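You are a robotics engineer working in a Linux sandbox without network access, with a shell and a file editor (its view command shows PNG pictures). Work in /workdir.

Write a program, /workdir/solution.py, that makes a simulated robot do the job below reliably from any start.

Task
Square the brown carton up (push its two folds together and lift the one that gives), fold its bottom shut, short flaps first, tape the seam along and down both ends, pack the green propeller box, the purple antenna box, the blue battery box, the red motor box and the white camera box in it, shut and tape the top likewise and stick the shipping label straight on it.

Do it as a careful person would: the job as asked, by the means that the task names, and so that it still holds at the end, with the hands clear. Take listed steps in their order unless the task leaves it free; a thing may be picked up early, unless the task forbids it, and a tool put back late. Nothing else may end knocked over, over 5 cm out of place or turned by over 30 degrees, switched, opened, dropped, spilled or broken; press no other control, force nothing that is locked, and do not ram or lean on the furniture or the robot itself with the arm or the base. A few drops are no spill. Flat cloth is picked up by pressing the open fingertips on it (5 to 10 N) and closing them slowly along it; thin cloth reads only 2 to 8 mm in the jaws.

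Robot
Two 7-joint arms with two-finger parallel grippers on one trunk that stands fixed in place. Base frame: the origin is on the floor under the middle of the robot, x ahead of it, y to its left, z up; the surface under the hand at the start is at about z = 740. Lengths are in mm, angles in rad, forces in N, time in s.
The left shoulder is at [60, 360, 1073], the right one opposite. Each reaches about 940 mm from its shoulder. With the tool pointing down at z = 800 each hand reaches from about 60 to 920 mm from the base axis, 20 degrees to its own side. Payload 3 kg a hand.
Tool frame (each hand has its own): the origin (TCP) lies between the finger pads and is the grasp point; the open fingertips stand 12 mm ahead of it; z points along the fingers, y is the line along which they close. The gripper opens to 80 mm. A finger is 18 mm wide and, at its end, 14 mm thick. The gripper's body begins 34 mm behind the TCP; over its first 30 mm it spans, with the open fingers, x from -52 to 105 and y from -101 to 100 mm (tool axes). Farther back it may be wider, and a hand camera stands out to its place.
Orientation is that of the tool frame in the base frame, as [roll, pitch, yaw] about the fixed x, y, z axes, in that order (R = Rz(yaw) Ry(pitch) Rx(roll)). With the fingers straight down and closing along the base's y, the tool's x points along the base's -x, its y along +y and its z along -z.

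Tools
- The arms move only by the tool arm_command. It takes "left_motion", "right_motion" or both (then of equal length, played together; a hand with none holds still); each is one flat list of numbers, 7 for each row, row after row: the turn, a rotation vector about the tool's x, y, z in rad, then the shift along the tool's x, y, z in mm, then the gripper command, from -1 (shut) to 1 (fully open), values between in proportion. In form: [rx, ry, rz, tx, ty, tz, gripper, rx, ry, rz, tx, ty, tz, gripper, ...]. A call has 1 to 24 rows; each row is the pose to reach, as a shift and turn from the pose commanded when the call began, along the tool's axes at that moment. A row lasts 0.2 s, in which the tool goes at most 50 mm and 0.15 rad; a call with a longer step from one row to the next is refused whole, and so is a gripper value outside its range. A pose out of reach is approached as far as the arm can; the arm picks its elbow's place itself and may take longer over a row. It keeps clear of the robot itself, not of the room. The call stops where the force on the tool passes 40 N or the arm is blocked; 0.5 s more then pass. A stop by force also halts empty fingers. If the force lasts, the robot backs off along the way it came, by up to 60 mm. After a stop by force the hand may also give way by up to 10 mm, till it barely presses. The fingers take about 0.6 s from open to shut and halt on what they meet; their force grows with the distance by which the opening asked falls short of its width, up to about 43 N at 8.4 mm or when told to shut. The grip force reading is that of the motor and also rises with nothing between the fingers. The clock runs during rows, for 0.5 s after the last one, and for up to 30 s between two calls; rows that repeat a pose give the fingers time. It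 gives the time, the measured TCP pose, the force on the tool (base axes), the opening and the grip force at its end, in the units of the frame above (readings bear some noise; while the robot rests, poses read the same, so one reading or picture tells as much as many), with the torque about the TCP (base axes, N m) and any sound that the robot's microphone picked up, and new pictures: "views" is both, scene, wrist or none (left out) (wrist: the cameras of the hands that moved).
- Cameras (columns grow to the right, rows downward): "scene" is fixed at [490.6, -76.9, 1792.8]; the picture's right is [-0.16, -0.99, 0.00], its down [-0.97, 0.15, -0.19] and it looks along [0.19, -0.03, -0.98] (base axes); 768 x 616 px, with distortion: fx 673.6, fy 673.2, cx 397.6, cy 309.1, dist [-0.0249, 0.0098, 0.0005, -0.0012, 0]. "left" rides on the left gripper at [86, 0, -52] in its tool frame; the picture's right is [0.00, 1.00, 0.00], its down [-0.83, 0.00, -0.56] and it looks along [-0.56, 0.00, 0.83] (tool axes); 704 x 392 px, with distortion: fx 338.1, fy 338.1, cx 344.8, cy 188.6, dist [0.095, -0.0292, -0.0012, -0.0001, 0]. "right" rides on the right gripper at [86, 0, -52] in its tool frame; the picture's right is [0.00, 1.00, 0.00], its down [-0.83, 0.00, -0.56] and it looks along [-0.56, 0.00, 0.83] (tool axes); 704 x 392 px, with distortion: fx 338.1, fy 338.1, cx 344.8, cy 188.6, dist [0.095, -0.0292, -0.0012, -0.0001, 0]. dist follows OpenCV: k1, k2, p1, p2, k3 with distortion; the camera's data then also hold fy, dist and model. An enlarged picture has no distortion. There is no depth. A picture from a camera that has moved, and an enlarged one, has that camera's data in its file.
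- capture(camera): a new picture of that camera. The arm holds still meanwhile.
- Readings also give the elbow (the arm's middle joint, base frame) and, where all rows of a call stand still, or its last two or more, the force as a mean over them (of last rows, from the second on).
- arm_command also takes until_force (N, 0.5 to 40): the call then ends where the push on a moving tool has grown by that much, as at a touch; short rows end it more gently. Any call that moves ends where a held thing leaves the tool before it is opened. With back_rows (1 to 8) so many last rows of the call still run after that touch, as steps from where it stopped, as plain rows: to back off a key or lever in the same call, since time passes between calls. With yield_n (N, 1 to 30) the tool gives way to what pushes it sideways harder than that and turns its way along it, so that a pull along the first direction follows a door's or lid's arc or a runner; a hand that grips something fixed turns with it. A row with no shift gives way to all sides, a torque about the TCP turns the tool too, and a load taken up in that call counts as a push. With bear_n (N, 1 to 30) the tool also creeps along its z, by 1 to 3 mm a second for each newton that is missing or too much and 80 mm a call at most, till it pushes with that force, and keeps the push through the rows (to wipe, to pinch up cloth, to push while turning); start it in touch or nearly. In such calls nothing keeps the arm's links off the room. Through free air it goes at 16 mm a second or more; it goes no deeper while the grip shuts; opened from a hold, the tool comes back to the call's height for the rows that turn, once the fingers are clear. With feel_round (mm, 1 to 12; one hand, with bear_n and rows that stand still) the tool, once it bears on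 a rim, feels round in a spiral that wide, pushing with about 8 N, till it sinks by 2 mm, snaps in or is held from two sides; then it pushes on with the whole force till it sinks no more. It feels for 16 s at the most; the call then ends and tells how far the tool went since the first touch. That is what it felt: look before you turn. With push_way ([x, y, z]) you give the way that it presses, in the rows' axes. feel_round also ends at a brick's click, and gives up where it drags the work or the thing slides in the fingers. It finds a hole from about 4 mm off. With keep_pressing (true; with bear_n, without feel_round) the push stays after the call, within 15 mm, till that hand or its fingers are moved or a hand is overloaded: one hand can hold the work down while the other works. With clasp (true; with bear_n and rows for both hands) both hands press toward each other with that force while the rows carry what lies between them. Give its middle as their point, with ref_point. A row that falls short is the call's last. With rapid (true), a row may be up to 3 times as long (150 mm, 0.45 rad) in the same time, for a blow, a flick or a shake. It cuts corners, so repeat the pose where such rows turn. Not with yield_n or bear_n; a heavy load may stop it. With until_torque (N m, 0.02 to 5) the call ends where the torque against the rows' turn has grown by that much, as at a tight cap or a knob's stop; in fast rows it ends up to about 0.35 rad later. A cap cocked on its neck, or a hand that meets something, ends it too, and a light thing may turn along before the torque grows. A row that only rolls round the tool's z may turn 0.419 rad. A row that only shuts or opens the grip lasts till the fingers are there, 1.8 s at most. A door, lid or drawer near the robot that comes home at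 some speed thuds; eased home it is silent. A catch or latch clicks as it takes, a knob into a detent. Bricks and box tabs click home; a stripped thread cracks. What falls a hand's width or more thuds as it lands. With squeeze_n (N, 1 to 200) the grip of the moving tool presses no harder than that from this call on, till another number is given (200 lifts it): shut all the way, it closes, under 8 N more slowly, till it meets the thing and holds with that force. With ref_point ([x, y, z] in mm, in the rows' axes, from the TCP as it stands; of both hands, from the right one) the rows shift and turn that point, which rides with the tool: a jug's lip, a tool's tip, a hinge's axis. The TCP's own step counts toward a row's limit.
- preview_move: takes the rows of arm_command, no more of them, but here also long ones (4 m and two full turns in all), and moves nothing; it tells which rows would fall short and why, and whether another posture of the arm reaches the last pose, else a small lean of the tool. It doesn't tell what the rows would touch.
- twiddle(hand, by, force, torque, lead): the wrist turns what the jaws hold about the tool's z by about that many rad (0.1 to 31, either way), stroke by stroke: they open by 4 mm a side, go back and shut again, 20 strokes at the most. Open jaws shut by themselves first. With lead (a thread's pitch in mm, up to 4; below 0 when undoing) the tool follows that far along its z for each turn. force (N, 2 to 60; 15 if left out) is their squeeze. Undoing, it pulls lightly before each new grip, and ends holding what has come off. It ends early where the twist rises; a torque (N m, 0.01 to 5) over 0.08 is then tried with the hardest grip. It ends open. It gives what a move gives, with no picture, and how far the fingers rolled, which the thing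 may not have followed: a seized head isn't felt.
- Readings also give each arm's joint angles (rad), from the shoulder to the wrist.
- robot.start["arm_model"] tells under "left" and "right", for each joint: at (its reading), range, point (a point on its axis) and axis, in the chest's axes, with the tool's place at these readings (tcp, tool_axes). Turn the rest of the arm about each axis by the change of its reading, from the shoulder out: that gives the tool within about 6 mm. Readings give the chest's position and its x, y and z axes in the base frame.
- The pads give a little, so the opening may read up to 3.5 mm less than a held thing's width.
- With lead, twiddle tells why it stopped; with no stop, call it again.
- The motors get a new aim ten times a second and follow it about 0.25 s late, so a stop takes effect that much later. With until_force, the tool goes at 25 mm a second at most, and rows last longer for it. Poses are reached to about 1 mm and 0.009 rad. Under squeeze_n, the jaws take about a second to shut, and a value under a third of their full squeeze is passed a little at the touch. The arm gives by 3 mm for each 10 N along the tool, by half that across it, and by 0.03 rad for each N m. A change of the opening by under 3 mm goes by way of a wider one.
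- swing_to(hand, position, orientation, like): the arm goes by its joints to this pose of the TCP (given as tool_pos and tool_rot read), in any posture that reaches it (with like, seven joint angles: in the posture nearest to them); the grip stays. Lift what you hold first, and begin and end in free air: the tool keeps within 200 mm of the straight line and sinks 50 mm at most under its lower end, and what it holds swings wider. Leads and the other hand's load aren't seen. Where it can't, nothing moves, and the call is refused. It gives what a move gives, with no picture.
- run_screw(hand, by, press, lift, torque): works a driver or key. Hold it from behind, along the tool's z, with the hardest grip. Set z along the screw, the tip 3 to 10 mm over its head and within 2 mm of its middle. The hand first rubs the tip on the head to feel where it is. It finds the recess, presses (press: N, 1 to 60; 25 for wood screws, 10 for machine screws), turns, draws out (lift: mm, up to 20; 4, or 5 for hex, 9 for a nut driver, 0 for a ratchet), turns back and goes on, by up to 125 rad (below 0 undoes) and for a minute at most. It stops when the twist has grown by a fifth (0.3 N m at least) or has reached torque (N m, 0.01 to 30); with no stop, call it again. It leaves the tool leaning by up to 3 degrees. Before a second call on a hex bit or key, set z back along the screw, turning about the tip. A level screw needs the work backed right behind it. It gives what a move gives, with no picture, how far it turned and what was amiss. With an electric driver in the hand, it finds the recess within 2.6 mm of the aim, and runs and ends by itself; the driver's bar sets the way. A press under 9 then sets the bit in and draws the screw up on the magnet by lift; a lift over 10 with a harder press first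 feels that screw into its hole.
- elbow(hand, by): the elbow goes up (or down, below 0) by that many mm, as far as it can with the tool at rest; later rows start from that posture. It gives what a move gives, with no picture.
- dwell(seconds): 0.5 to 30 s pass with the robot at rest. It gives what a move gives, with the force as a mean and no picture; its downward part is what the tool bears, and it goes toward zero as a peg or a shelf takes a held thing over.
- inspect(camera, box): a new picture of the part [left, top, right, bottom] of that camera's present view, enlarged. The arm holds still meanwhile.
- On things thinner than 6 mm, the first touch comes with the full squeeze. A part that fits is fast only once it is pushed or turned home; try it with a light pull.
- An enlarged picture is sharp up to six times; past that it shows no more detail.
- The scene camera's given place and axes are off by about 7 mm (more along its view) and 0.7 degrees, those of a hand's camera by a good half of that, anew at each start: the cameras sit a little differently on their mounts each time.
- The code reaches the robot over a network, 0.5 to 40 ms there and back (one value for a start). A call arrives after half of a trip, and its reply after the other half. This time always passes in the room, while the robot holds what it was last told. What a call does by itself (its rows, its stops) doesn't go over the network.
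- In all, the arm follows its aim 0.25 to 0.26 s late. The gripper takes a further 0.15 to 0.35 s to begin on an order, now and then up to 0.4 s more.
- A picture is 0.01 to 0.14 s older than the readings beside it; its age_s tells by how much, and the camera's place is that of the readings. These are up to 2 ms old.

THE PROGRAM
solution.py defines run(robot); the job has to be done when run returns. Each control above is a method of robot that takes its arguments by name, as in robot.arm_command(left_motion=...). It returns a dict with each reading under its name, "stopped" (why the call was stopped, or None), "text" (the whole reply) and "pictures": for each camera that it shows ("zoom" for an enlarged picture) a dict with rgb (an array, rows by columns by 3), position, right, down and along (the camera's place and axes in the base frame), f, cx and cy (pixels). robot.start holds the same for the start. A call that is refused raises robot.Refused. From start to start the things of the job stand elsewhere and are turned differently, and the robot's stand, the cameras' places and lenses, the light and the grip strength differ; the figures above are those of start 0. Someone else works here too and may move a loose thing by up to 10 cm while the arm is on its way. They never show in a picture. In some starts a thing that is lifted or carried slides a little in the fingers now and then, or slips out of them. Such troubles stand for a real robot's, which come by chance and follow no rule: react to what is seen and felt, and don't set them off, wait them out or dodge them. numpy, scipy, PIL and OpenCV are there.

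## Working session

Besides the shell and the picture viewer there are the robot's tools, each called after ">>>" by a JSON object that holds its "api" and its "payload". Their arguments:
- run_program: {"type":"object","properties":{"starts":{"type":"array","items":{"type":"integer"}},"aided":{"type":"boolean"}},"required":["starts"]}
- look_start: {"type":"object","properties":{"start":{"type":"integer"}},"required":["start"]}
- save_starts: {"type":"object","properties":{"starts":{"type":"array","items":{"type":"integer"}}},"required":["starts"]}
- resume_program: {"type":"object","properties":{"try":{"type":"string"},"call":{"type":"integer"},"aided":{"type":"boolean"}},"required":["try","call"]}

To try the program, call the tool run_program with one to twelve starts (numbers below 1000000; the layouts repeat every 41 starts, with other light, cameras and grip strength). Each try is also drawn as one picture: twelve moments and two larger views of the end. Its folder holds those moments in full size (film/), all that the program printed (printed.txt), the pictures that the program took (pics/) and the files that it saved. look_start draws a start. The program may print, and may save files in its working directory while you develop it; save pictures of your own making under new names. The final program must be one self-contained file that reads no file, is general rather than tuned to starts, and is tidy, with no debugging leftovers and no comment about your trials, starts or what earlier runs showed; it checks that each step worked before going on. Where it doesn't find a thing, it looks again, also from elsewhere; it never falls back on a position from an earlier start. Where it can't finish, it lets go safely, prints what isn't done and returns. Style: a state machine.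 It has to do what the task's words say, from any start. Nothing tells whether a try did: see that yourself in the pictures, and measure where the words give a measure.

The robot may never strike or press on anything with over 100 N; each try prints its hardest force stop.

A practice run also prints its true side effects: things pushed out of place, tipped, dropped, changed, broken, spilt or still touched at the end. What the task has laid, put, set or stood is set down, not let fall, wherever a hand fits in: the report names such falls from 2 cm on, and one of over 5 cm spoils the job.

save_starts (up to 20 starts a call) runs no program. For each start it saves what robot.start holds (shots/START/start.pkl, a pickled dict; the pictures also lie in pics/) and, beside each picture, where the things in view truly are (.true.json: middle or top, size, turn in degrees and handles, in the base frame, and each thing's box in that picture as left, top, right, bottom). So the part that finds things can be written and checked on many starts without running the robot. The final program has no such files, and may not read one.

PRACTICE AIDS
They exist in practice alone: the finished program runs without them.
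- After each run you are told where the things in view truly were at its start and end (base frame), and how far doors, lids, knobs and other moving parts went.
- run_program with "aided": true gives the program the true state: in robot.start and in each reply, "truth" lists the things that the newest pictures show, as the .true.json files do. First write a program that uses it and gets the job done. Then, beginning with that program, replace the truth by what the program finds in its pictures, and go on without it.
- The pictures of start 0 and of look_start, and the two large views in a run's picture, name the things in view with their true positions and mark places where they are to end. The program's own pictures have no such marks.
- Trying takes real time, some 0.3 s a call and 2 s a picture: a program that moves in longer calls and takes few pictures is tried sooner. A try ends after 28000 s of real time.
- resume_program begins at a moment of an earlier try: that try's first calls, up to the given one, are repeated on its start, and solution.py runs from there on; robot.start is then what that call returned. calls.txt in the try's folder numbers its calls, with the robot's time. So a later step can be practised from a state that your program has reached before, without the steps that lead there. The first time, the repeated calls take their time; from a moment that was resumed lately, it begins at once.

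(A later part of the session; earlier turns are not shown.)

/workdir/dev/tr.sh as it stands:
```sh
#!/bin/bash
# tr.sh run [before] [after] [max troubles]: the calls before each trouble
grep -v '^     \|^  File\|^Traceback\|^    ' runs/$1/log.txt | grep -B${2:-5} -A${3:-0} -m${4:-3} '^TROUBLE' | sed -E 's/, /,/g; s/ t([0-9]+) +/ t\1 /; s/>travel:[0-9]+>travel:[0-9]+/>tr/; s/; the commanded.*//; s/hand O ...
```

View /workdir/runs/078_start13/film.png

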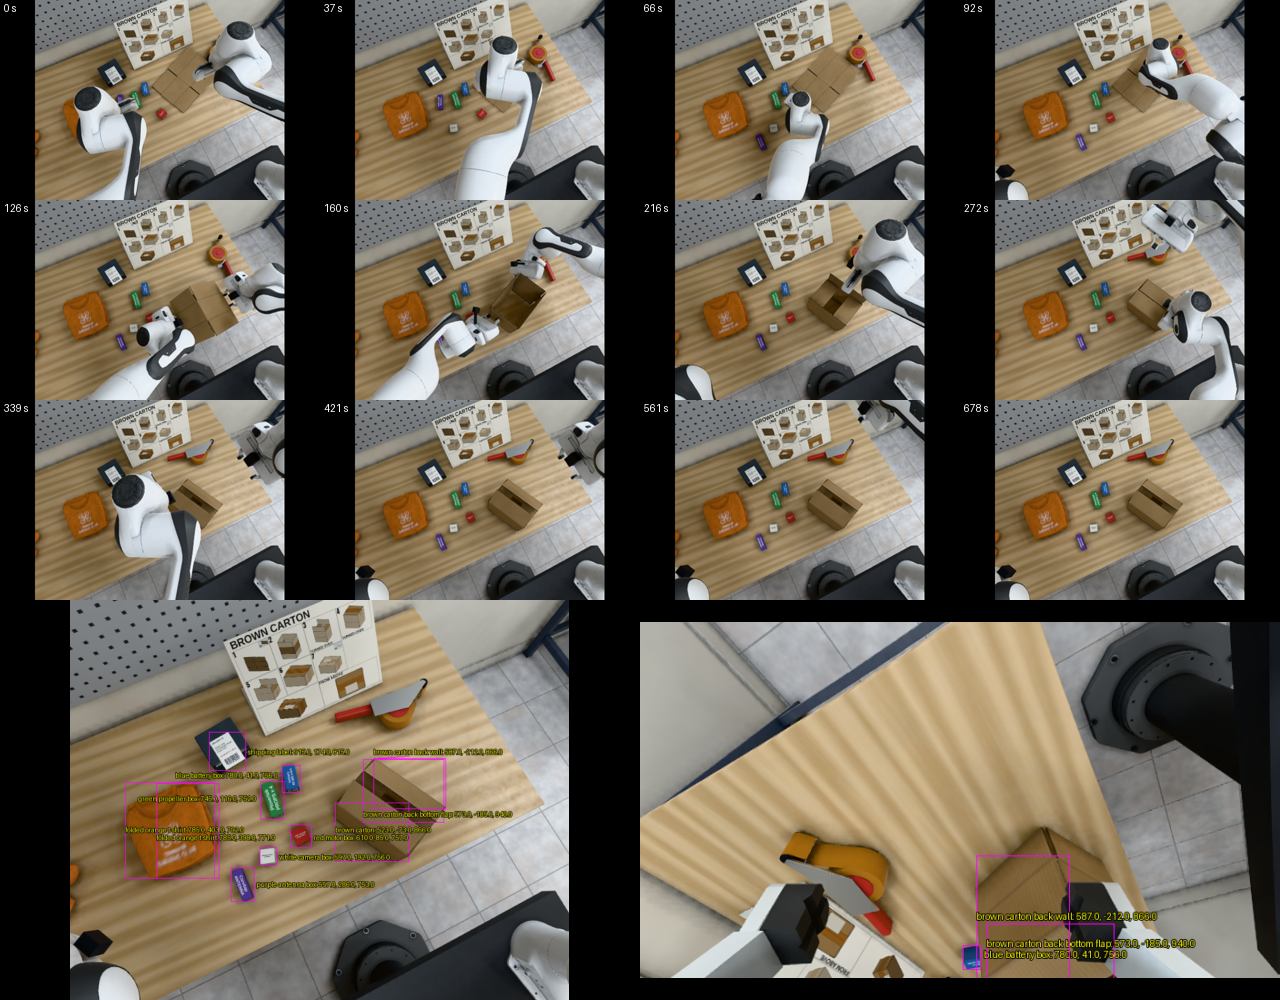

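```bash
cd /workdir; sed -n 1,300p src/30_vision.py
```

```text
# ---------------------------------------------------------------- vision

EDGE_BINS = 12                  # directions of edges that are told apart
UNSEEN = 0.15                   # what a point out of sight counts for
Fit = namedtuple('Fit', 'place extra edges colour seen')


def ramp(value, zero, one):
    return np.clip((value - zero) / (one - zero), 0, 1)


# Colours, from the logarithms of red/green, blue/green and brightness, each relative to the table's.
COLOURS = {
    'red': lambda a, b, v: ramp(a, .35, .6) * ramp(b, -.8, -.5),
    'green': lambda a, b, v: ramp(a, -.25, -.45) * ramp(b, .3, .1),
    'blue': lambda a, b, v: ramp(a, -.35, -.55) * ramp(b, .45, .65),
    'purple': lambda a, b, v: ramp(a, -.3, -.15) * ramp(b, .45, .65),
    'orange': lambda a, b, v: ramp(b, -.45, -.75),
    'white': lambda a, b, v: ramp(b, .08, .2) * ramp(b, .7, .55) * ramp(a, -.5, -.35) * ramp(v, -.8, -.4),
    'brown': lambda a, b, v: ramp(np.abs(a), .25, .15) * ramp(b, .22, .12) * ramp(b, -.7, -.5),
    'wood': lambda a, b, v: COLOURS['brown'](a, b, v) * ramp(v, -1.1, -.7),
    'dark': lambda a, b, v: ramp(v, -.4, -.7) * ramp(b, -.2, .1),
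}


class View:
    """An undistorted picture with its camera, and maps of its edges and colours."""

    def __init__(self, picture):
        self.eye = np.array(picture['position'], float)
        self.axes = np.column_stack([picture['right'], picture['down'], picture['along']])
        self.focal = np.array([picture['f'], picture.get('fy', picture['f'])])
        self.centre = np.array([picture['cx'], picture['cy']])
        self.height, self.width = picture['rgb'].shape[:2]
        lens = np.array([[self.focal[0], 0, self.centre[0]], [0, self.focal[1], self.centre[1]], [0, 0, 1]])
        u, v = cv2.initUndistortRectifyMap(lens, np.array(picture.get('dist', np.zeros(5)), float), None, lens,
                                           (self.width, self.height), cv2.CV_32FC1)
        self.rgb = cv2.remap(picture['rgb'], u, v, cv2.INTER_CUBIC, borderMode=cv2.BORDER_REPLICATE)
        self.valid = (u > 2) & (u < self.width - 3) & (v > 2) & (v < self.height - 3)
        self.valid[[0, -1]] = self.valid[:, [0, -1]] = False
        self.wood = np.zeros(3)
        self.tool = None
        self.maps = {}

    def remount(self, turn, shift):
        """Turn and shift the camera in the frame of its tool."""
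        origin, axes, _ = self.tool
        self.eye = origin + axes @ (turn @ axes.T @ (self.eye - origin) + shift)
        self.axes = axes @ turn @ axes.T @ self.axes

    def project(self, points):
        seen = (points - self.eye) @ self.axes
        return self.centre + self.focal * seen[..., :2] / np.maximum(seen[..., 2:], 1.0)

    def on_plane(self, pixels, z):
        pixels = np.asarray(pixels, float)
        rays = np.concatenate([(pixels - self.centre) / self.focal, np.ones_like(pixels[..., :1])], -1) @ self.axes.T
        return self.eye + rays * (z - self.eye[2]) / np.minimum(rays[..., 2:], -1e-3)

    def cover(self, blocks):
        """Leave out the parts of the picture that these blocks fill."""
        mask = np.zeros((self.height, self.width), np.uint8)
        for block in blocks:
            corners = block.corners()
            ahead = (corners - self.eye) @ self.axes[:, 2] > 10
            if ahead.sum() > 3:
                cv2.fillConvexPoly(mask, cv2.convexHull(self.project(corners[ahead]).astype(np.int32)), 1)
        self.valid &= mask == 0

    def tones(self):
        if 'tones' not in self.maps:
            red, green, blue = np.moveaxis(np.log(cv2.GaussianBlur(self.rgb.astype(np.float32), (0, 0), .8) + 4), -1, 0)
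            self.maps['tones'] = np.stack([red - green, blue - green, green])
        return self.maps['tones']

    def colour(self, name):
        if name not in self.maps:
            share = COLOURS[name](*(self.tones() - self.wood[:, None, None].astype(np.float32)))
            self.maps[name] = np.where(self.valid, share, .3).astype(np.float32)
        return self.maps[name]

    def edges(self, spread=0):
        """Per direction, how surely a sharp edge runs through each pixel, or within the spread of it."""
        if ('edges', spread) in self.maps:
            return self.maps['edges', spread]
        if spread:
            near = np.ones((2 * spread + 1,) * 2, np.uint8)
            maps = [cv2.GaussianBlur(cv2.dilate(m, near), (0, 0), spread / 2) - cv2.blur(m, (41, 41))
                    for m in self.edges()]
        else:
            picture = np.log(self.rgb.astype(np.float32) + 12)
            fine, broad = (self.gradient_forms(picture, sigma) for sigma in (.9, 3.))
            maps = []
            for angle in np.arange(EDGE_BINS) * np.pi / EDGE_BINS:
                weights = np.float32([np.cos(angle) ** 2, np.sin(2 * angle), np.sin(angle) ** 2])
                across = np.maximum(fine @ weights, 0)
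                along = np.maximum(fine[..., 0] + fine[..., 2] - across, 0)
                sharp = np.sqrt(across) - .7 * np.sqrt(along) - np.sqrt(np.maximum(broad @ weights, 0))
                sharp = np.maximum(sharp - .003, 0)
                maps.append(sharp / (sharp + .025))
        self.maps['edges', spread] = np.where(self.valid, np.array(maps), np.float32(UNSEEN))
        return self.maps['edges', spread]

    @staticmethod
    def gradient_forms(picture, sigma):
        smooth = cv2.GaussianBlur(picture, (0, 0), sigma)
        du, dv = (cv2.Sobel(smooth, cv2.CV_32F, *order, scale=1 / 8) for order in ((1, 0), (0, 1)))
        return np.stack([cv2.transform(p, np.full((1, 3), 1 / 3)) for p in (du * du, du * dv, dv * dv)], -1)

    def index(self, pixels):
        u = np.clip(pixels[..., 0] + .5, 0, self.width - 1).astype(np.int32)
        return np.clip(pixels[..., 1] + .5, 0, self.height - 1).astype(np.int32), u

    def sweep(self, points, shifts):
        """The pixels' flat indices of points (columns) under each of many shifts (rows)."""
        a, b = np.float32((points - self.eye) @ self.axes).T, np.float32(shifts @ self.axes).T[..., None]
        nearness = 1 / np.maximum(a[2] + b[2], 1)
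        u, v = (np.clip((a[k] + b[k]) * nearness * float(self.focal[k]) + float(self.centre[k] + .5), 0, size - 1)
                for k, size in enumerate((self.width, self.height)))
        return v.astype(np.int32) * self.width + u.astype(np.int32)

    def tones_at(self, points):
        rows, columns = self.index(self.project(points))
        return self.tones()[:, rows, columns]

    def colour_at(self, name, points):
        return self.colour(name)[self.index(self.project(points))]

    def crossings(self, points, tangents):
        """For points of edges: their pixels, the normals in the picture and the normals' bins."""
        pixels = self.project(points)
        way = self.project(points + tangents) - pixels
        normals = unit(np.stack([-way[:, 1], way[:, 0] + 1e-9], -1))
        bins = np.round(np.arctan2(normals[:, 1], normals[:, 0]) * EDGE_BINS / np.pi).astype(int) % EDGE_BINS
        return pixels, normals, bins

    def edges_at(self, pixels, bins):
        """Edge evidence at pixels (points by offsets), interpolated."""
        u = np.clip(pixels[..., 0], 0, self.width - 1)
        v = np.clip(pixels[..., 1], 0, self.height - 1) + bins[:, None] * self.height
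        return cv2.remap(self.edges().reshape(-1, self.width), u.astype(np.float32), v.astype(np.float32),
                         cv2.INTER_LINEAR)

    def blobs(self, name, z, least):
        """Where the larger patches of a colour lie, if at this height."""
        mask = cv2.morphologyEx((self.colour(name) > .5).astype(np.uint8), cv2.MORPH_CLOSE, np.ones((5, 5), np.uint8))
        _, _, stats, centres = cv2.connectedComponentsWithStats(mask)
        found = []
        for area, centre in zip(stats[1:, cv2.CC_STAT_AREA], centres[1:]):
            point = self.on_plane(centre, z)
            size = area * (np.linalg.norm(point - self.eye) / self.focal[0]) ** 2
            if size > least:
                found.append((point, size))
        return found


def in_sight(view, points, blocks):
    pulled = points + unit(view.eye - points) * .8
    free = np.ones(len(points), bool)
    for block in blocks:
        free &= ~block.grown(-.05).blocks_sight(view.eye, pulled)
    return free


def placed(blocks, place):
    return [b.carried(place(), place.axes) for b in blocks]


def visible_edges(view, shape, place, screens=(), thin=1):
    """The samples of a shape's edges that nothing hides from this view."""
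    which, share = sample_lines(shape.lines, shape.spacing * thin)
    points = place.all(points_on(shape.lines, which, share))
    free = in_sight(view, points, placed(shape.blocks, place) + list(screens))
    return which[free], share[free]


def colour_probes(view, shape, place, screens=()):
    """Local points that should show a colour (+1), and points just outside the outline that should not (-1)."""
    probes = [(name, points, 1) for name, points in shape.spots]
    eye = place.local(view.eye)
    for block in shape.blocks:
        if block.colour:
            rim = shape.spacing
            inner, outer = block.grown(-rim).edges(), block.grown(rim).edges()
            inner, outer = (points_on(e, *sample_lines(e, 3 * rim)) for e in (inner, outer))
            probes += [(block.colour, inner, 1),
                       (block.colour, outer[~block.grown(rim / 2).blocks_sight(eye, outer, np.inf)], -1)]
    probes = [(n, p[in_sight(view, place.all(p), screens)], s) for n, p, s in probes]
    return [p for p in probes if len(p[1])]


def colour_score(view, probes, place, shifts):
    """How well the colours agree, from -1 to 1, for each shift of the place."""
    total, count = np.zeros(len(shifts)), 0
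    for name, points, sign in probes:
        total += sign * view.colour(name).take(view.sweep(place.all(points), shifts)).mean(1)
        count += sign > 0
    return total / max(count, 1)


def search(shape, views, about, radius, turns, screens=(), keep=3):
    """The most likely places within a radius of a place, with headings turned by the given angles."""
    step = max(shape.spacing * .8, radius / 25)
    steps = np.arange(-(radius // step), radius // step + 1) * step
    shifts = np.array([(x, y, 0) for x in steps for y in steps])
    scores = np.zeros((len(turns), len(shifts)))
    for view in views:
        spread = int(np.clip(.6 * step * view.focal[0] / np.linalg.norm(view.eye - about(z=TABLE + 40)), 2, 12))
        for row, turn in zip(scores, turns):
            place = about.moved(turn=turn)
            which, share = visible_edges(view, shape, place, screens, thin=2.5)
            if len(which):
                points = place.all(points_on(shape.lines, which, share))
                bins = view.crossings(points, unit(np.diff(shape.lines[which], axis=1)[:, 0]) @ place.axes.T)[2]
                row += view.edges(spread).take(view.sweep(points, shifts) + bins * view.valid.size).mean(1)
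            row += .5 * colour_score(view, colour_probes(view, shape, place, screens), place, shifts)
    found = []
    for rank in np.argsort(scores, axis=None)[:-300:-1]:
        turn, shift = np.unravel_index(rank, scores.shape)
        place = Place(*(about.xy + shifts[shift, :2]), about.yaw + turns[turn])
        if all(place.gap(p) > 2.5 * step or abs(wrap(place.yaw - p.yaw)) > 15 for p in found):
            found.append(place)
        if len(found) == keep:
            break
    return found


def align(lines_of, values, spans, views, samples_of):
    """Refine parameters till the lines that they give lie on the pictures' edges.

    The first three parameters are searched together and the others one by one, in narrowing ranges.
    """
    values, spans = np.array(values, float), np.array(spans, float)
    grid = np.array(list(itertools.product(np.linspace(-1, 1, 9), repeat=3)))
    line = np.linspace(-1, 1, 25)
    for scale in (1, .45, .18, .06):
        lines = lines_of(values)
        nudged = [lines_of(values + .01 * d) for d in np.diag(spans)]
        profiles, slopes = [], []
        for view in views:
            which, share = samples_of(view, values)
            points = points_on(lines, which, share)
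            pixels, normals, bins = view.crossings(points, unit(lines[which, 1] - lines[which, 0]))
            inside = view.valid[view.index(pixels)]
            if inside.sum() < 5:
                continue
            slope = np.column_stack([((view.project(points_on(n, which, share)) - pixels) * normals).sum(1)
                                     for n in nudged])[inside] * 100 * scale
            reach = np.abs(slope[:, :3]).sum(1).mean() * 2 + 2
            offsets = np.linspace(-reach, reach, 81)
            profile = view.edges_at(pixels[inside, None] + normals[inside, None] * offsets[:, None], bins[inside])
            blur = max(.4, np.abs(slope[:, :3]).max(1).mean() / 7) * 40 / reach
            profiles.append(cv2.GaussianBlur(profile, (2 * int(3 * blur + 1) + 1, 1), blur))
            slopes.append(slope * 40 / reach)
        if not profiles:
            break
        profile, slope = np.concatenate(profiles), np.concatenate(slopes)
        rows = np.arange(len(profile))

        def best(trials):
            columns = np.clip(trials @ slope.T + 40.5, 0, 80).astype(np.int32)
            return trials[np.argmax(profile[rows, columns].mean(1) - 1e-4 * (trials ** 2).sum(1))]

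        step = best(np.pad(grid, ((0, 0), (0, len(values) - 3))))
        for k in range(3, len(values)):
            step = best(step + np.outer(line, np.eye(len(values))[k]))
        values += step * spans * scale
    return values


def judge(shape, place, views, screens=()):
    """How well edges and colours agree with the shape at this place, and how much of it the best view shows."""
    edges, colours, seen = [], [], []
    for view in views:
        which, share = visible_edges(view, shape, place, screens)
        points = place.all(points_on(shape.lines, which, share))
        pixels, normals, bins = view.crossings(points, unit(np.diff(shape.lines[which], axis=1)[:, 0]) @ place.axes.T)
        inside = view.valid[view.index(pixels)]
        if inside.sum() > 5:
            across = pixels[inside, None] + normals[inside, None] * np.linspace(-1, 1, 3)[:, None]
            edges.append(view.edges_at(across, bins[inside]).max(1).mean())
            colours.append(colour_score(view, colour_probes(view, shape, place, screens), place, np.zeros((1, 3)))[0])
            seen.append(inside.mean())
    if not seen:
        return 0.0, 0.0, 0.0
    weights = np.square(seen)
    return np.average(edges, weights=weights), np.average(colours, weights=weights), max(seen)


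def refine(make, views, place, extra=(), extra_spans=(), screens=(), span=None):
    """Fit a shape's place, and the further parameters of its maker, from a near guess."""
    shape = make(*extra)
    size = np.abs(shape.lines[..., :2]).max()
    span = span or shape.spacing

    def lines_of(values):
        return Place(*values[:3]).all(make(*values[3:]).lines)

    def samples_of(view, values):
```

```bash
cd /workdir; awk '/STATE fetch_gun call 152/,/STATE fetch_gun call 200/' runs/078_start13/log.txt | grep -E "sure|capture|REC|rec" | sed -E 's/ q\[[^]]*\]//g' | cut -c1-130 | head -60; cat dev/gn.py | head -50; cat dev/tc.py | head -40
```

```text
154 t291 capture fetch_gun:2129>locate_carton:1690>pictures_from:1657>look:767>capture:760 left
155 t291 capture fetch_gun:2129>locate_carton:1690>pictures_from:1657>look:767>capture:760 right
157 t296 capture fetch_gun:2131>find:1723>look:767>capture:760 right
     sure [768.3, -442.5, -0.9] e0.00 c0.00 s0.00
     sure [868.9, -244.6, 19.0] e0.23 c0.23 s0.28
     sure [850.1, -320.3, -99.8] e0.69 c0.32 s0.21
     sure [837.3, -295.3, -117.4] e0.43 c0.32 s0.38
     sure [870.8, -306.9, -103.5] e0.44 c0.29 s0.25
   REC gun True [837.3, -295.3, -117.4] -90 err [85.3, 163.7, -19.4] cpu 0.9 true ([752.0, -459.0, 769.0], -8.0, 0)
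166 t314 capture fetch_gun:2129>locate_carton:1690>pictures_from:1657>look:767>capture:760 left
167 t314 capture fetch_gun:2129>locate_carton:1690>pictures_from:1657>look:767>capture:760 right
169 t320 capture fetch_gun:2131>find:1723>look:767>capture:760 right
     sure [869.5, -244.8, 19.3] e0.23 c0.25 s0.27
     sure [846.1, -317.9, -102.2] e0.63 c0.34 s0.22
     sure [839.6, -295.1, -116.4] e0.41 c0.34 s0.39
     sure [870.0, -305.9, -104.2] e0.44 c0.31 s0.26
   REC gun True [839.6, -295.1, -116.4] -90 err [87.6, 163.9, -18.4] cpu 1.0 true ([752.0, -459.0, 769.0], -8.0, 0)
178 t339 capture fetch_gun:2129>locate_carton:1690>pictures_from:1657>look:767>capture:760 left
179 t339 capture fetch_gun:2129>locate_carton:1690>pictures_from:1657>look:767>capture:760 right
181 t344 capture fetch_gun:2131>find:1723>look:767>capture:760 right
     sure [866.0, -239.8, 8.5] e0.22 c0.27 s0.28
     sure [851.8, -320.8, -99.2] e0.68 c0.33 s0.22
     sure [843.8, -277.6, -115.7] e0.33 c0.34 s0.53
     sure [870.6, -314.3, -103.3] e0.47 c0.30 s0.25
   REC gun False [839.6, -295.1, -116.4] -90 err [999.0] cpu 1.0 true ([752.0, -459.0, 769.0], -8.0, 0)
183 t349 capture fetch_gun:2131>find:1726>pictures_from:1657>look:767>capture:760 right
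     sure [854.4, -308.0, -99.7] e0.54 c0.79 s1.00
     sure [840.8, -302.3, -116.2] e0.36 c0.29 s1.00
     sure [910.3, -120.2, 81.2] e0.34 c0.24 s1.00
     rec gun True [854.4, -308.0, -99.7] 180 err [-0.6, 3.0, 1.3] cpu 0.8 true ([855.0, -311.0, 767.0], -101.0, 176)
185 t355 capture fetch_gun:2135>make:1779>reach_for:1734>find:1723>look:767>capture:760 right
   REC gun False [854.4, -308.0, -99.7] 180 err [999.0] cpu 0.3 true ([855.0, -311.0, 767.0], -101.0, 176)
188 t360 capture fetch_gun:2135>make:1779>reach_for:1734>find:1726>pictures_from:1657>look:767>capture:760 right
     sure [879.9, -255.5, 48.2] e0.14 c0.28 s1.00
     sure [854.4, -308.9, -99.9] e0.52 c0.80 s1.00
     sure [842.8, -303.0, -115.3] e0.36 c0.28 s1.00
     sure [882.4, -288.4, -99.7] e0.29 c0.30 s1.00
     rec gun True [854.4, -308.9, -99.9] 180 err [-0.6, 2.1, 1.1] cpu 1.0 true ([855.0, -311.0, 767.0], -101.0, 176)
190 t365 capture fetch_gun:2129>locate_carton:1690>pictures_from:1657>look:767>capture:760 left
191 t365 capture fetch_gun:2129>locate_carton:1690>pictures_from:1657>look:767>capture:760 right
193 t371 capture fetch_gun:2131>find:1723>look:767>capture:760 right
     sure [867.7, -241.9, 13.7] e0.24 c0.24 s0.27
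     sure [852.7, -320.5, -98.9] e0.68 c0.33 s0.22
     sure [840.8, -295.6, -115.9] e0.41 c0.33 s0.39
     sure [872.0, -306.4, -103.3] e0.45 c0.31 s0.26
   REC gun True [840.8, -295.6, -115.9] -90 err [-14.2, 15.4, -14.9] cpu 1.0 true ([855.0, -311.0, 767.0], -101.0, 176)
__name__='x'
exec(open('/workdir/dev/tc.py').read())
cases=[('071_start33',(323,325)),('071_start33',(329,)),('071_start33',(323,)),('071_start35',(198,200)),('071_start35',(202,)),('069_start2',(195,197)),('069_start2',(195,201)),('054_start17',(158,160)),('054_start17',(160,)),('071_start33',(175,)),('071_start35',(162,))]
ims=[]
for run,calls in cases:
    vs=[run_view(run,c)[0] for c in calls]; t=time.time(); fits={l:find_gun(vs,l) for l in GUN_LIES}
    print(run,calls,'%.1fs'%(time.time()-t),' | '.join('%s %s e%.2f c%.2f s%.2f'%(l,np.round(f.place).astype(int).tolist(),f.edges,f.colour,f.seen) for l,f in fits.items() if f))
    l=max((l for l in fits if fits[l]),key=lambda l:merit(fits[l]))
    if len(calls)>1: ims+=[drawfit(v,gun_shape(l),fits[l].place,sc=1) for v in vs]
cv2.imwrite('/tmp/a.png',np.vstack([np.hstack(ims[i:i+2]) for i in (0,2,4,8)]))
import re,os
exec(open('/workdir/dev/lib.py').read())
from PIL import Image
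def run_view(run,call):
    d='/workdir/runs/'+run; rec=[json.loads(l) for l in open(d+'/truth.jsonl')]; calls=[r[0] for r in rec]
    files=sorted((f for f in glob.glob(d+'/pics/*.png') if not os.path.basename(f).startswith('000')),key=lambda f:int(os.path.basename(f).split('_')[0]))
    files=files[len(files)-len(calls):]; k=calls.index(call); f=files[k]
    pic=json.load(open(f[:-4]+'.json')); pic['rgb']=np.array(Image.open(f).convert('RGB'))
    if 'fx' in pic and 'f' not in pic: pic['f']=pic['fx']
    v=View(pic); h=rec[k][1]; st=rec[k][3]
    R=v.axes@CT.T; o=v.eye-R@[86.42,-.08,-51.85]; v.tool=(o,R,st['open'][h])
    v.remount(np.array(st['mounts'][h][0]),np.array(st['mounts'][h][1])); v.wood=np.array(st['wood'].get(h,[0,0,0]))
    v.cover([b.carried(o,R) for b in finger_blocks(st['open'][h])]); return v,rec[k]
def tape_cases():
    for lg in sorted(glob.glob('/workdir/runs/0[5-9]*/log.txt')):
        run=lg.split('/')[-2]; L=open(lg).read().split('\n')
        for i,l in enumerate(L):
            if 'tape_cover' in l and 'tape_cover' not in L[i-1]:
                fit=[x for x in L[:i] if x.startswith('   FIT')][-1]; caps=[int(x.split()[0]) for x in L[:i] if 'capture check_tape' in x and 'locate_carton' not in x][-2:]
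                m=re.match(r'\s+FIT (\w+) \[(.*?)\]',fit)
                yield run,caps,{'inv':'inverted','upr':'upright'}[m[1]],Place(*map(float,m[2].split(','))),[float(x.split()[1]) for x in L[i:i+4]]
if __name__=='__main__':
    for run,caps,att,place,cov in tape_cases():
        out=[]
        try:
            for h,c in zip(HANDS,caps):
                v,_=run_view(run,c); top=top_of(att)
                seam = np.array([(x * SIDE[h], 0, top) for x in range(0, 96, 5)], float)
                end = np.array([(108.6 * SIDE[h], 0, top - down) for down in range(15, 46, 3)], float)
                for P in (seam,end):
                    mid,*sides=(v.tones_at(place.all(P+y*Y)) for y in (0,-42,42))
                    out.append(np.median(mid-(sides[0]+sides[1])/2,axis=1))
        except Exception as e: print(run,repr(e)); continue
        print(run,att[:3],cov,*out)
```

```bash
cd /workdir; sed -n 300,530p src/30_vision.py
```

```text
    def samples_of(view, values):
        return visible_edges(view, make(*values[3:]), Place(*values[:3]), screens)

    values = align(lines_of, [*place, *extra], [span, span, np.degrees(span / size), *extra_spans], views, samples_of)
    place, extra = Place(*values[:3]), tuple(values[3:])
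    return Fit(place, extra, *judge(make(*extra), place, views, screens))


def merit(fit):
    return (fit.edges + fit.colour) * min(1.0, .3 + fit.seen)


def calibrate(view, origin, axes, opening):
    """How the hand's camera truly sits, from its view of the pads: a shift in the tool's axes and a roll.

    Also gives how well the pads' outline was matched.
    """
    pads = pads_shape(opening)
    which, share = sample_lines(pads, 1.0)
    local = points_on(pads, which, share)
    points = origin + local @ axes.T
    pixels, normals, bins = view.crossings(points, unit(np.diff(pads[which], axis=1)[:, 0]) @ axes.T)
    middles = view.project(origin + np.outer(np.sign(local[:, 1]), Y * (opening / 2 + 3)) @ axes.T)
    outward = 2.5 * normals * np.sign(((pixels - middles) * normals).sum(1, keepdims=True))
    shifts = np.array(list(itertools.product(np.arange(-14, 14.1), repeat=3)))
    trials = view.project(points - (shifts @ axes.T)[:, None])
    bright = np.where(view.valid, view.tones()[2], np.nan)
    contrast = np.clip(bright[view.index(trials + outward)] - bright[view.index(trials - outward)], -.8, .8)
    guess = shifts[np.argmax(np.nan_to_num(contrast, nan=.2).mean(1))]

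    def lines_of(values):
        return view.eye + (origin + (pads - values[:3]) @ axes.T - view.eye) @ rot(view.axes[:, 2], values[3])

    values = align(lines_of, [*guess, 0], [1.5, 1.5, 1.5, 1], [view], lambda *_: (which, share))
    pixels = view.project(points_on(lines_of(values), which, share))
    return values[:3], values[3], view.edges_at(pixels[:, None], bins).mean()


def best_fit(make, views, guesses, **options):
    fits = [refine(make, views, guess, **options) for guess in guesses]
    return max(fits, key=merit, default=None)


def find_near(shape, views, place, screens=()):
    return refine(lambda: shape, views, search(shape, views, place, 16, np.arange(-6, 7, 3), screens, keep=1)[0],
                  screens=screens)


def patches(views, colour, z, least, most):
    """Places on the table where patches of a colour and of about the right size are seen."""
    found = []
    for view in views:
        for point, size in view.blobs(colour, z, least):
            on_table = 200 < point[0] < 1150 and -850 < point[1] < 750
            if size < most and on_table and all(np.linalg.norm(point - p) > 20 for p in found):
                found.append(point)
    return found


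def showing(views, point):
    return [v for v in views if v.valid[v.index(v.project(point))]]


def find_box(views, colour, size, screens=()):
    length, width, height = size
    shape, fits = box_shape(colour, size), []
    turns = np.arange(0, 90 if length == width else 180, 7.5)
    for point in patches(views, colour, TABLE + height / 2, .2 * length * width, 4 * length * width):
        near = showing(views, point)
        guesses = search(shape, near, Place(*point[:2], 0), 20, turns, screens, keep=2)
        fits.append(best_fit(lambda: shape, near, guesses, screens=screens))
    return max(fits, key=merit, default=None)


def find_gun(views, lie, screens=()):
    """Find the gun from a red patch: the roll's hub if that faces up, else the handle."""
    shape, fits = gun_shape(lie), []
    mark = shape.spots[-1][1].mean(0) if lie == READY else shape.blocks[0].centre
    for point in patches(views, 'red', mark[2], 1800, 9000):
        near = showing(views, point)
        poses = [Place(*point[:2], yaw).moved(*-mark[:2]) for yaw in range(-180, 180, 5)]
        pose = max(poses, key=lambda p: sum(colour_score(v, colour_probes(v, shape, p), p, np.zeros((1, 3)))[0]
                                            for v in near))
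        guesses = search(shape, near, pose, 25, np.arange(-12, 13, 3), screens, keep=1)
        fits.append(best_fit(lambda: shape, near, guesses, screens=screens))
    return max(fits, key=merit, default=None)


def find_feeder(views):
    shape, fits = feeder_shape(), []
    for point in patches(views, 'white', LABEL_HEIGHT, 1500, 12000):
        near = showing(views, point)
        if any(v.colour_at('dark', circle(*point, 55)).mean() > .35 for v in near):
            fits.append(best_fit(lambda: shape, near, search(shape, near, Place(*point[:2], 0), 25,
                                                             np.arange(-180, 180, 8), keep=2)))
    return max(fits, key=merit, default=None)


def find_large(shape, views, about, radius, turns):
    """Find a large thing in a wide area: roughly first, then finely."""
    return max((find_near(shape, views, rough) for rough in search(shape, views, about, radius, turns, keep=4)),
               key=merit)


def find_table_edge(views):
    """The x of the table's near edge, where the floor's colour gives way to the wood's."""
    xs = np.arange(100, 560, 4)
    points = np.array([[(x, y, TABLE) for y in range(-600, 400, 20)] for x in xs], float)
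    wood = np.mean([view.colour_at('wood', points).mean(1) for view in views], axis=0)
    return float(xs[np.argmax(np.correlate(wood, np.repeat([-1, 1], 10), 'valid')) + 10])


def support(views, lines, blocks, spacing):
    """How many samples of these lines lie on edges, less a toll for each one in sight."""
    which, share = sample_lines(lines, spacing)
    points, tangents = points_on(lines, which, share), unit(np.diff(lines[which], axis=1)[:, 0])
    total = 0.0
    for view in views:
        pixels, normals, bins = view.crossings(points, tangents)
        free = in_sight(view, points, blocks) & view.valid[view.index(pixels)]
        if free.any():
            across = pixels[free, None] + normals[free, None] * np.linspace(-1.5, 1.5, 4)[:, None]
            total += (view.edges_at(across, bins[free]).max(1) - .25).sum()
    return total


def find_flaps(views, attitude, place, flaps, skew):
    """The angles of the upper flaps, each tried over its whole range; a hidden one keeps its guess."""
    flaps = list(flaps)
    for k in (2, 3) if min(flaps[2:]) > 12 else (2, 3, 0, 1):
        def score(angle):
            blocks = placed(carton_shape(attitude, flaps[:k] + [angle] + flaps[k + 1:], skew).blocks, place)
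            return support(views, blocks[k].edges(), blocks, 8) - 2 * min(1, abs(angle - flaps[k]) / 30)
        flaps[k] = max(np.arange(-100, 101, 3), key=score)
    return flaps


def find_carton(views, attitude, about, flaps, skew, radius):
    """Fit the opened carton. Gives the fit, the angles of the flaps and the skew. Shut flaps are taken to stay so."""
    def make(skew, *angles):
        return carton_shape(attitude, angles or flaps, skew)

    shape, loose = make(skew), () if flaps == SHUT else flaps
    guesses = search(shape, views, about, radius, np.arange(-30, 31, 5)) if radius else [about]
    guesses = [search(shape, views, guess, 17, np.arange(-6, 7, 3), keep=1)[0] for guess in guesses]
    fit = best_fit(make, views, guesses, extra=(skew, *loose), extra_spans=(8, *[10] * len(loose)))
    if loose and attitude != 'lying':
        loose = find_flaps(views, attitude, fit.place, fit.extra[1:], fit.extra[0])
        fit = refine(make, views, fit.place, (fit.extra[0], *loose), (3, 4, 4, 4, 4), span=5)
    return fit, fit.extra[1:] or flaps, fit.extra[0]


def area_inside(view, colour, place):
    """How many square mm of a colour lie in the upright carton."""
    floor = np.array([(x, y, TABLE + 45) for x in range(-96, 97, 4) for y in range(-68, 69, 4)], float)
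    return 16 * np.sum(view.colour_at(colour, place.all(floor)) > .5)


def tape_cover(view, place, points):
    """The share of these points on the carton's middle plane beside which the colour differs from the bare card's."""
    middle, *sides = (view.tones_at(place.all(points + y * Y)) for y in (8, -42, 42))
    return np.mean(np.min([np.linalg.norm(middle - side, axis=0) for side in sides], axis=0) > .1)


class Eyes:
    """Takes pictures and keeps what is known of the cameras: their true mounting and the table's colour in each."""

    def __init__(self, robot, arms):
        self.robot, self.arms = robot, arms
        self.mounts = {hand: (np.eye(3), np.zeros(3)) for hand in HANDS}
        self.wood = {}
        self.given = {}             # each camera's stated place and axes, in its tool's frame
        for hand in HANDS:
            view, tool = View(robot.start['pictures'][hand]), arms.pose(hand)
            self.given[hand] = (view.eye - tool.point) @ tool.axes, tool.axes.T @ view.axes

    def capture(self, hand):
        view = View(self.robot.capture(camera=hand)['pictures'][hand])
        eye, axes = self.given[hand]
        tool = view.axes @ np.linalg.inv(axes)
        view.tool = view.eye - tool @ eye, tool, self.arms.opening(hand)
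        return view

    def look(self, hand):
        view = self.capture(hand)
        origin, axes, opening = view.tool
        view.wood = self.wood.get(hand, view.wood)
        view.remount(*self.mounts[hand])
        view.cover([block.carried(origin, axes) for block in finger_blocks(opening)])
        return view

    def mount(self, hand):
        """Correct a hand camera's place by its view of the open fingers. Tells whether they were seen well."""
        view = self.capture(hand)
        origin, axes, _ = view.tool
        shift, roll, evidence = calibrate(view, *view.tool)
        if evidence > .35:
            eye, turn = (view.eye - origin) @ axes, rot(view.axes[:, 2] @ axes, roll)
            self.mounts[hand] = turn, shift + eye - turn @ eye
        return evidence > .35

    def trim(self, hand, views, shape, place):
        """Correct the camera's remaining tilt, in these views too: the last two must agree on a flat thing's place."""
        fits = [refine(lambda: shape, [view], place) for view in views[-2:]]
        if min(fit.edges for fit in fits) < .4 or min(fit.seen for fit in fits) < .45:
            return
        point = place(z=TABLE + 10)
        drifts = []
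        for view in views[-2:]:
            moves = np.cross(view.axes.T[:2], point - view.tool[0])
            ray = point - view.eye
            drifts.append((moves - np.outer(moves[:, 2], ray / ray[2]))[:, :2].T)
        tilt = np.linalg.solve(drifts[0] - drifts[1], fits[1].place.xy - fits[0].place.xy)
        if np.linalg.norm(tilt) < .03:
            turn = Rotation.from_rotvec(views[0].axes[:, :2] @ tilt @ views[0].tool[1]).as_matrix()
            self.mounts[hand] = tuple(turn @ part for part in self.mounts[hand])
            for view in views:
                view.remount(turn, np.zeros(3))

    def learn_wood(self, camera, views):
        points = np.array([(x, y, TABLE) for x in range(420, 800, 10) for y in range(-650, 300, 10)], float)
        tones = [view.tones_at(points)[:, view.valid[view.index(view.project(points))]] for view in views]
        self.wood[camera] = np.median(np.hstack(tones), axis=1)
        for view in views:
            view.wood = self.wood[camera]
```

```bash
cd /workdir; for s in 2 17 33 25 15 28 7 35 39; do echo "== $s"; grep -E "^TROUBLE|MOVE gun" runs/078_start$s/log.txt | cut -c1-150; done
```

```text
== 2
TROUBLE pack Trouble('stopped in row 5 (left hand): the held thing left the tool; the commanded pose is now the measured one')
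== 17
TROUBLE square Trouble('stopped in row 2 (left hand): the force on the tool passed its limit at 40 N (the readings are from after the stop); the comma
TROUBLE square Trouble('stopped in row 2 (left hand): the force on the tool passed its limit at 40 N (the readings are from after the stop); the comma
== 33
TROUBLE clear Trouble('stopped in row 10 (left hand): the held thing left the tool; the commanded pose is now the measured one')
== 25
TROUBLE take_gun Trouble('stopped in row 5 (left hand): the arm was blocked (hand on something outside); the commanded pose is now the measured one')
TROUBLE take_gun Trouble('stopped in row 3 (left hand): the arm was blocked (hand on something outside); the commanded pose is now the measured one')
TROUBLE take_gun Trouble('stopped in row 1 (left hand): the arm was blocked (hand on something outside); the commanded pose is now the measured one')
TROUBLE take_gun Trouble('stopped in row 2 (left hand): the arm was blocked (hand on something outside); the commanded pose is now the measured one')
TROUBLE take_gun Trouble('stopped in row 1 (left hand): the arm was blocked (hand on something outside); the commanded pose is now the measured one')
TROUBLE take_gun Trouble('stopped in row 5 (left hand): the arm was blocked (hand on something outside); the commanded pose is now the measured one')
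TROUBLE stick OutOfReach('the left hand fell 213 mm short')
== 15
TROUBLE pack Trouble('stopped in row 3 (left hand): the held thing left the tool; the commanded pose is now the measured one')
== 28
== 7
TROUBLE pack Trouble('stopped in row 3 (left hand): the held thing left the tool; the commanded pose is now the measured one')
TROUBLE take_gun Trouble('stopped in row 10 (right hand): the held thing left the tool; the commanded pose is now the measured one')
   MOVE gun Lie(height=29, slope=0, roll=0, tip=0, release=29) low [714.7, -529.8, 769.0] [826.1, -563.9, 6.0] cpu 0.0
== 35
TROUBLE take_gun Trouble('stopped in row 3 (left hand): the arm was blocked (hand on something outside); the commanded pose is now the measured one')
TROUBLE take_gun Trouble('stopped in row 2 (left hand): the arm was blocked (hand on something outside); the commanded pose is now the measured one')
TROUBLE take_gun Trouble('stopped in row 3 (left hand): the arm was blocked (hand on something outside); the commanded pose is now the measured one')
TROUBLE take_gun Trouble('stopped in row 2 (left hand): the arm was blocked (hand on something outside); the commanded pose is now the measured one')
TROUBLE take_gun Trouble('stopped in row 3 (left hand): the arm was blocked (hand on something outside); the commanded pose is now the measured one')
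TROUBLE take_gun Trouble('stopped in row 3 (left hand): the arm was blocked (hand on something outside); the commanded pose is now the measured one')
TROUBLE take_gun Trouble('stopped in row 1 (left hand): the arm was blocked (hand on something outside); the commanded pose is now the measured one')
TROUBLE fetch_gun Trouble('the gun thing is not to be seen')
TROUBLE fetch_gun Trouble('the gun thing is not to be seen')
TROUBLE fetch_gun Trouble('the gun thing is not to be seen')
TROUBLE fetch_gun Trouble('the gun thing is not to be seen')
TROUBLE fetch_gun Trouble('the gun thing is not to be seen')
TROUBLE fetch_gun Trouble('the gun thing is not to be seen')
== 39
TROUBLE clear Trouble('something is in the way of the fingers')
TROUBLE take_gun Trouble('stopped in row 16 (right hand): the held thing left the tool; the commanded pose is now the measured one')
   MOVE gun Lie(height=29, slope=0, roll=0, tip=0, release=29) dragged [601.3, -378.4, 811.4] [521.3, -411.6, -46.5] cpu 0.5
   MOVE gun Lie(height=29, slope=0, roll=0, tip=0, release=29) low [480.6, -394.0, 769.0] [629.7, -543.3, -5.3] cpu 0.0
TROUBLE fold_longs OutOfReach('the right hand fell 76 mm short')
TROUBLE fold_longs OutOfReach('the right hand fell 77 mm short')
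TROUBLE fold_longs OutOfReach('the right hand fell 73 mm short')
TROUBLE fold_longs OutOfReach('the right hand fell 78 mm short')
TROUBLE fold_longs OutOfReach('the right hand fell 77 mm short')
TROUBLE fold_longs OutOfReach('the right hand fell 79 mm short')
```

```bash
cd /workdir; cat dev/near.py; cat dev/mv.py | head -40; grep -E "PLAN|rec gun|REC gun" runs/078_start35/log.txt | head -3 | cut -c1-200; grep -E "PLAN|rec gun|REC gun" runs/078_start25/log.txt | head -2| cut -c1-200; Q=1 bash dev/tr.sh 078_start35 4 0 2
```

```text
import re,glob,sys
exec(open('/workdir/dev/kin.py').read())
def pts(h,q):
    t,R,P,A=KK[h].fk(q); z=R[:,2]
    # elbow, wrist centre, joint-7 centre
    w7=t-207*z; w6=P[5]-A[5]*((P[5]-w7)@A[5]); el=P[3]-A[3]*((P[3]-P[1])@A[3])
    return dict(t=t,R=R,el=el,w6=w6,w7=w7,a6=A[5],sh=P[1])
def seg(a,b,n=8): return a+(b-a)*np.linspace(0,1,n)[:,None]
def parts(p):
    return {'fore':seg(p['el'],p['w6'],12),'w6':seg(p['w6']-40*p['a6'],p['w6']+40*p['a6'],3),'w7':seg(p['w7']-60*p['R'][:,2],p['w7']+70*p['R'][:,2],5),'hand':seg(p['t']-70*p['R'][:,2]-80*p['R'][:,1],p['t']-70*p['R'][:,2]+80*p['R'][:,1],5),'cam':(p['t']+p['R']@[91,0,-62])[None]}
def dist(ql,qr):
    L,R=parts(pts('left',ql)),parts(pts('right',qr))
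    return sorted((round(np.linalg.norm(L[a][:,None]-R[b],axis=-1).min()),a,b) for a in L for b in R)
if __name__=='__main__':
  for lg in sorted(glob.glob('/workdir/runs/07[1-9]*/log.txt')+glob.glob('/workdir/runs/0[89]*/log.txt')):
    q={}; best=None
    for l in open(lg):
        for m in re.finditer(r'\| ([LR]) \[.*?q(\[.*?\])',l): q[m[1]]=np.array(eval(m[2]))
        if re.match(r'\d+ t\d+ +take_gun',l) and len(q)==2:
            d=dist(q['L'],q['R']); b='blocked' in l
            if b or best is None or d[0]<best[0][0]: best=(d,b,l.split()[0],q['L'],q['R'])
        elif best and l.startswith(('STATE','TROUBLE')):
            if best[0][0][0]<300: print(lg.split('/')[-2],best[2],'BLOCK' if best[1] else 'ok',best[0][:3],best[3][:3],best[4][:3])
            best=None
"""list the planned moves of boxes for layouts"""
import sys; sys.path.insert(0,'/workdir/dev')
from lib import *
import time, os
LL=pickle.load(open('/workdir/dev/lay.pkl','rb'))
cache='/workdir/dev/spots.pkl'
SP=pickle.load(open(cache,'rb')) if os.path.exists(cache) else {}
def setup(S):
    L=LL[S]; T=Table(); T.edge=L['edge']
    for k in ('gun',*T.shapes,*BOXES): T.places[k]=Place(*L[k])
    if S not in SP:
        T.choose_spot(); SP[S]=(tuple(T.spot),tuple(T.choose_squaring_place())); pickle.dump(SP,open(cache,'wb'))
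    T.spot=Place(*SP[S][0]); return T,Place(*SP[S][1]),Place(*L['flat'])
def fmt(m,T): return '%s:%s%s%s->%s'%(m.name,m.hand[0],'' if m.way!='dragged' else ' DRAG',np.round(T.places[m.name]).astype(int).tolist(),np.round(m.place).astype(int).tolist())
if __name__=='__main__':
  for S in [int(a) for a in sys.argv[1:]] or range(41):
    T,sq,flat=setup(S); out=[]; t0=time.time()
    try:
        for i in range(20):
            route=T.choose_route(flat,sq)
            needed=np.vstack([balls_within(np.vstack(T.work_balls()),T.spot),T.sweep(route),balls_within(T.squaring_balls(),sq)])
            room=lambda n,p: clearance(needed,placed(T.shape(n).hull,p))
            names=[n for n in BOXES if room(n,T.places[n])<8 or not T.packing_grasp(n,T.places[n],T.spot)]
            if not names: break
            m=T.rearrangement(names,lambda n,p: room(n,p)>25 and T.packing_grasp(n,p,T.spot),placed(flat_shape().hull,flat))
            out.append(fmt(m,T)); T.places[m.name]=m.place
        out.append('|')
        cb=placed(carton_shape('upright',SPREAD).blocks,T.spot)
        for n in BOXES:
            for i in range(8):
                if T.packing_grasp(n,T.places[n],T.spot): break
                m=T.rearrangement([n],lambda b,p:T.packing_grasp(b,p,T.spot),cb); out.append(fmt(m,T)); T.places[m.name]=m.place
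            del T.places[n]
    except Trouble as e: out.append('TROUBLE %s'%e)
    print(S,'%.0fs'%(time.time()-t0),' '.join(out).replace(', ',','),flush=True)
     rec gun True [580.7, -420.6, -0.2] 0 err [0.7, 0.4, -0.2] cpu 2.7 true ([580.0, -421.0, 769.0], 0.0, 0)
   PLAN edge 244.0 spot [514.0, -170.0, 26.0] sq [460.0, -155.0, -16.0] {'board': [792.0, -216.0, -7.0], 'shirts': [638.0, 461.0, -1.0]}
     rec gun True [580.2, -420.3, -0.0] 0 err [0.2, 0.7, -0.0] cpu 0.3 true ([580.0, -421.0, 769.0], 0.0, 0)
     rec gun True [620.8, -341.1, 1.5] 0 err [0.8, 0.9, 0.5] cpu 6.9 true ([620.0, -342.0, 769.0], 1.0, 0)
   PLAN edge 288.0 spot [550.0, -80.0, 30.0] sq [460.0, -80.0, -8.0] {'board': [845.0, -217.0, 5.0], 'shirts': [685.0, 462.0, 1.0]}
133 t248 take_gun:2047>reach_for:1733>tr>rise:1277 | (l F[0.0,1.0,14.0]) | R [666.7,-293.0,1107.8] F[0.5,-0.3,0.1] o6.0 q[-0.08,0.57,-0.15,1.35,0.95,1.99,0.91]
134 t253 take_gun:2047>reach_for:1733>tr | (l F[1.0,-1.0,15.0]) | R [541.6,-498.1,891.7] F[0.2,0.2,0.1] o60.5 q[0.07,0.13,-0.28,2.56,0.66,0.17,-0.84]
135 t253 capture take_gun:2047>reach_for:1734>find:1723 right
136 t256 take_gun:2051>pick_up:1747 | (l F[1.0,-0.0,7.0]) | R [537.9,-475.9,857.6] F[0.7,-0.1,-0.8] o60.5 q[-0.55,0.21,0.34,2.61,0.3,0.01,-0.53] STOP stopped in row 3 (left hand): the arm was blocked (hand on something outside)
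TROUBLE take_gun Trouble('stopped in row 3 (left hand): the arm was blocked (hand on something outside)
--
176 t329 take_gun:2051>pick_up:1748 | (l F[1.0,1.0,11.0]) | R [530.6,-437.9,791.8] F[0.1,-0.8,0.4] o60.1 q[-0.37,0.41,0.21,2.62,0.12,-0.2,-0.31]
177 t331 take_gun:2051>pick_up:1749 | (l F[1.0,0.0,12.0]) | R [540.1,-435.9,769.7] F[-0.1,0.2,2.7] o60.1 q[-0.33,0.5,0.18,2.56,0.13,-0.23,-0.31]
178 t333 take_gun:2051>pick_up:1751>grip:1266 | (l F[2.0,0.0,13.0]) | R [539.9,-435.9,769.6] F[0.2,-0.9,2.8] o22.3 q[-0.34,0.5,0.18,2.56,0.12,-0.24,-0.31]
179 t334 take_gun:2052 | (l F[0.0,0.0,9.0]) | R [539.7,-436.0,769.1] F[0.0,-0.9,0.4] o21.9 q[-0.33,0.49,0.18,2.56,0.12,-0.22,-0.31] STOP stopped in row 2 (left hand): the arm was blocked (hand on something outside)
TROUBLE take_gun Trouble('stopped in row 2 (left hand): the arm was blocked (hand on something outside)
```

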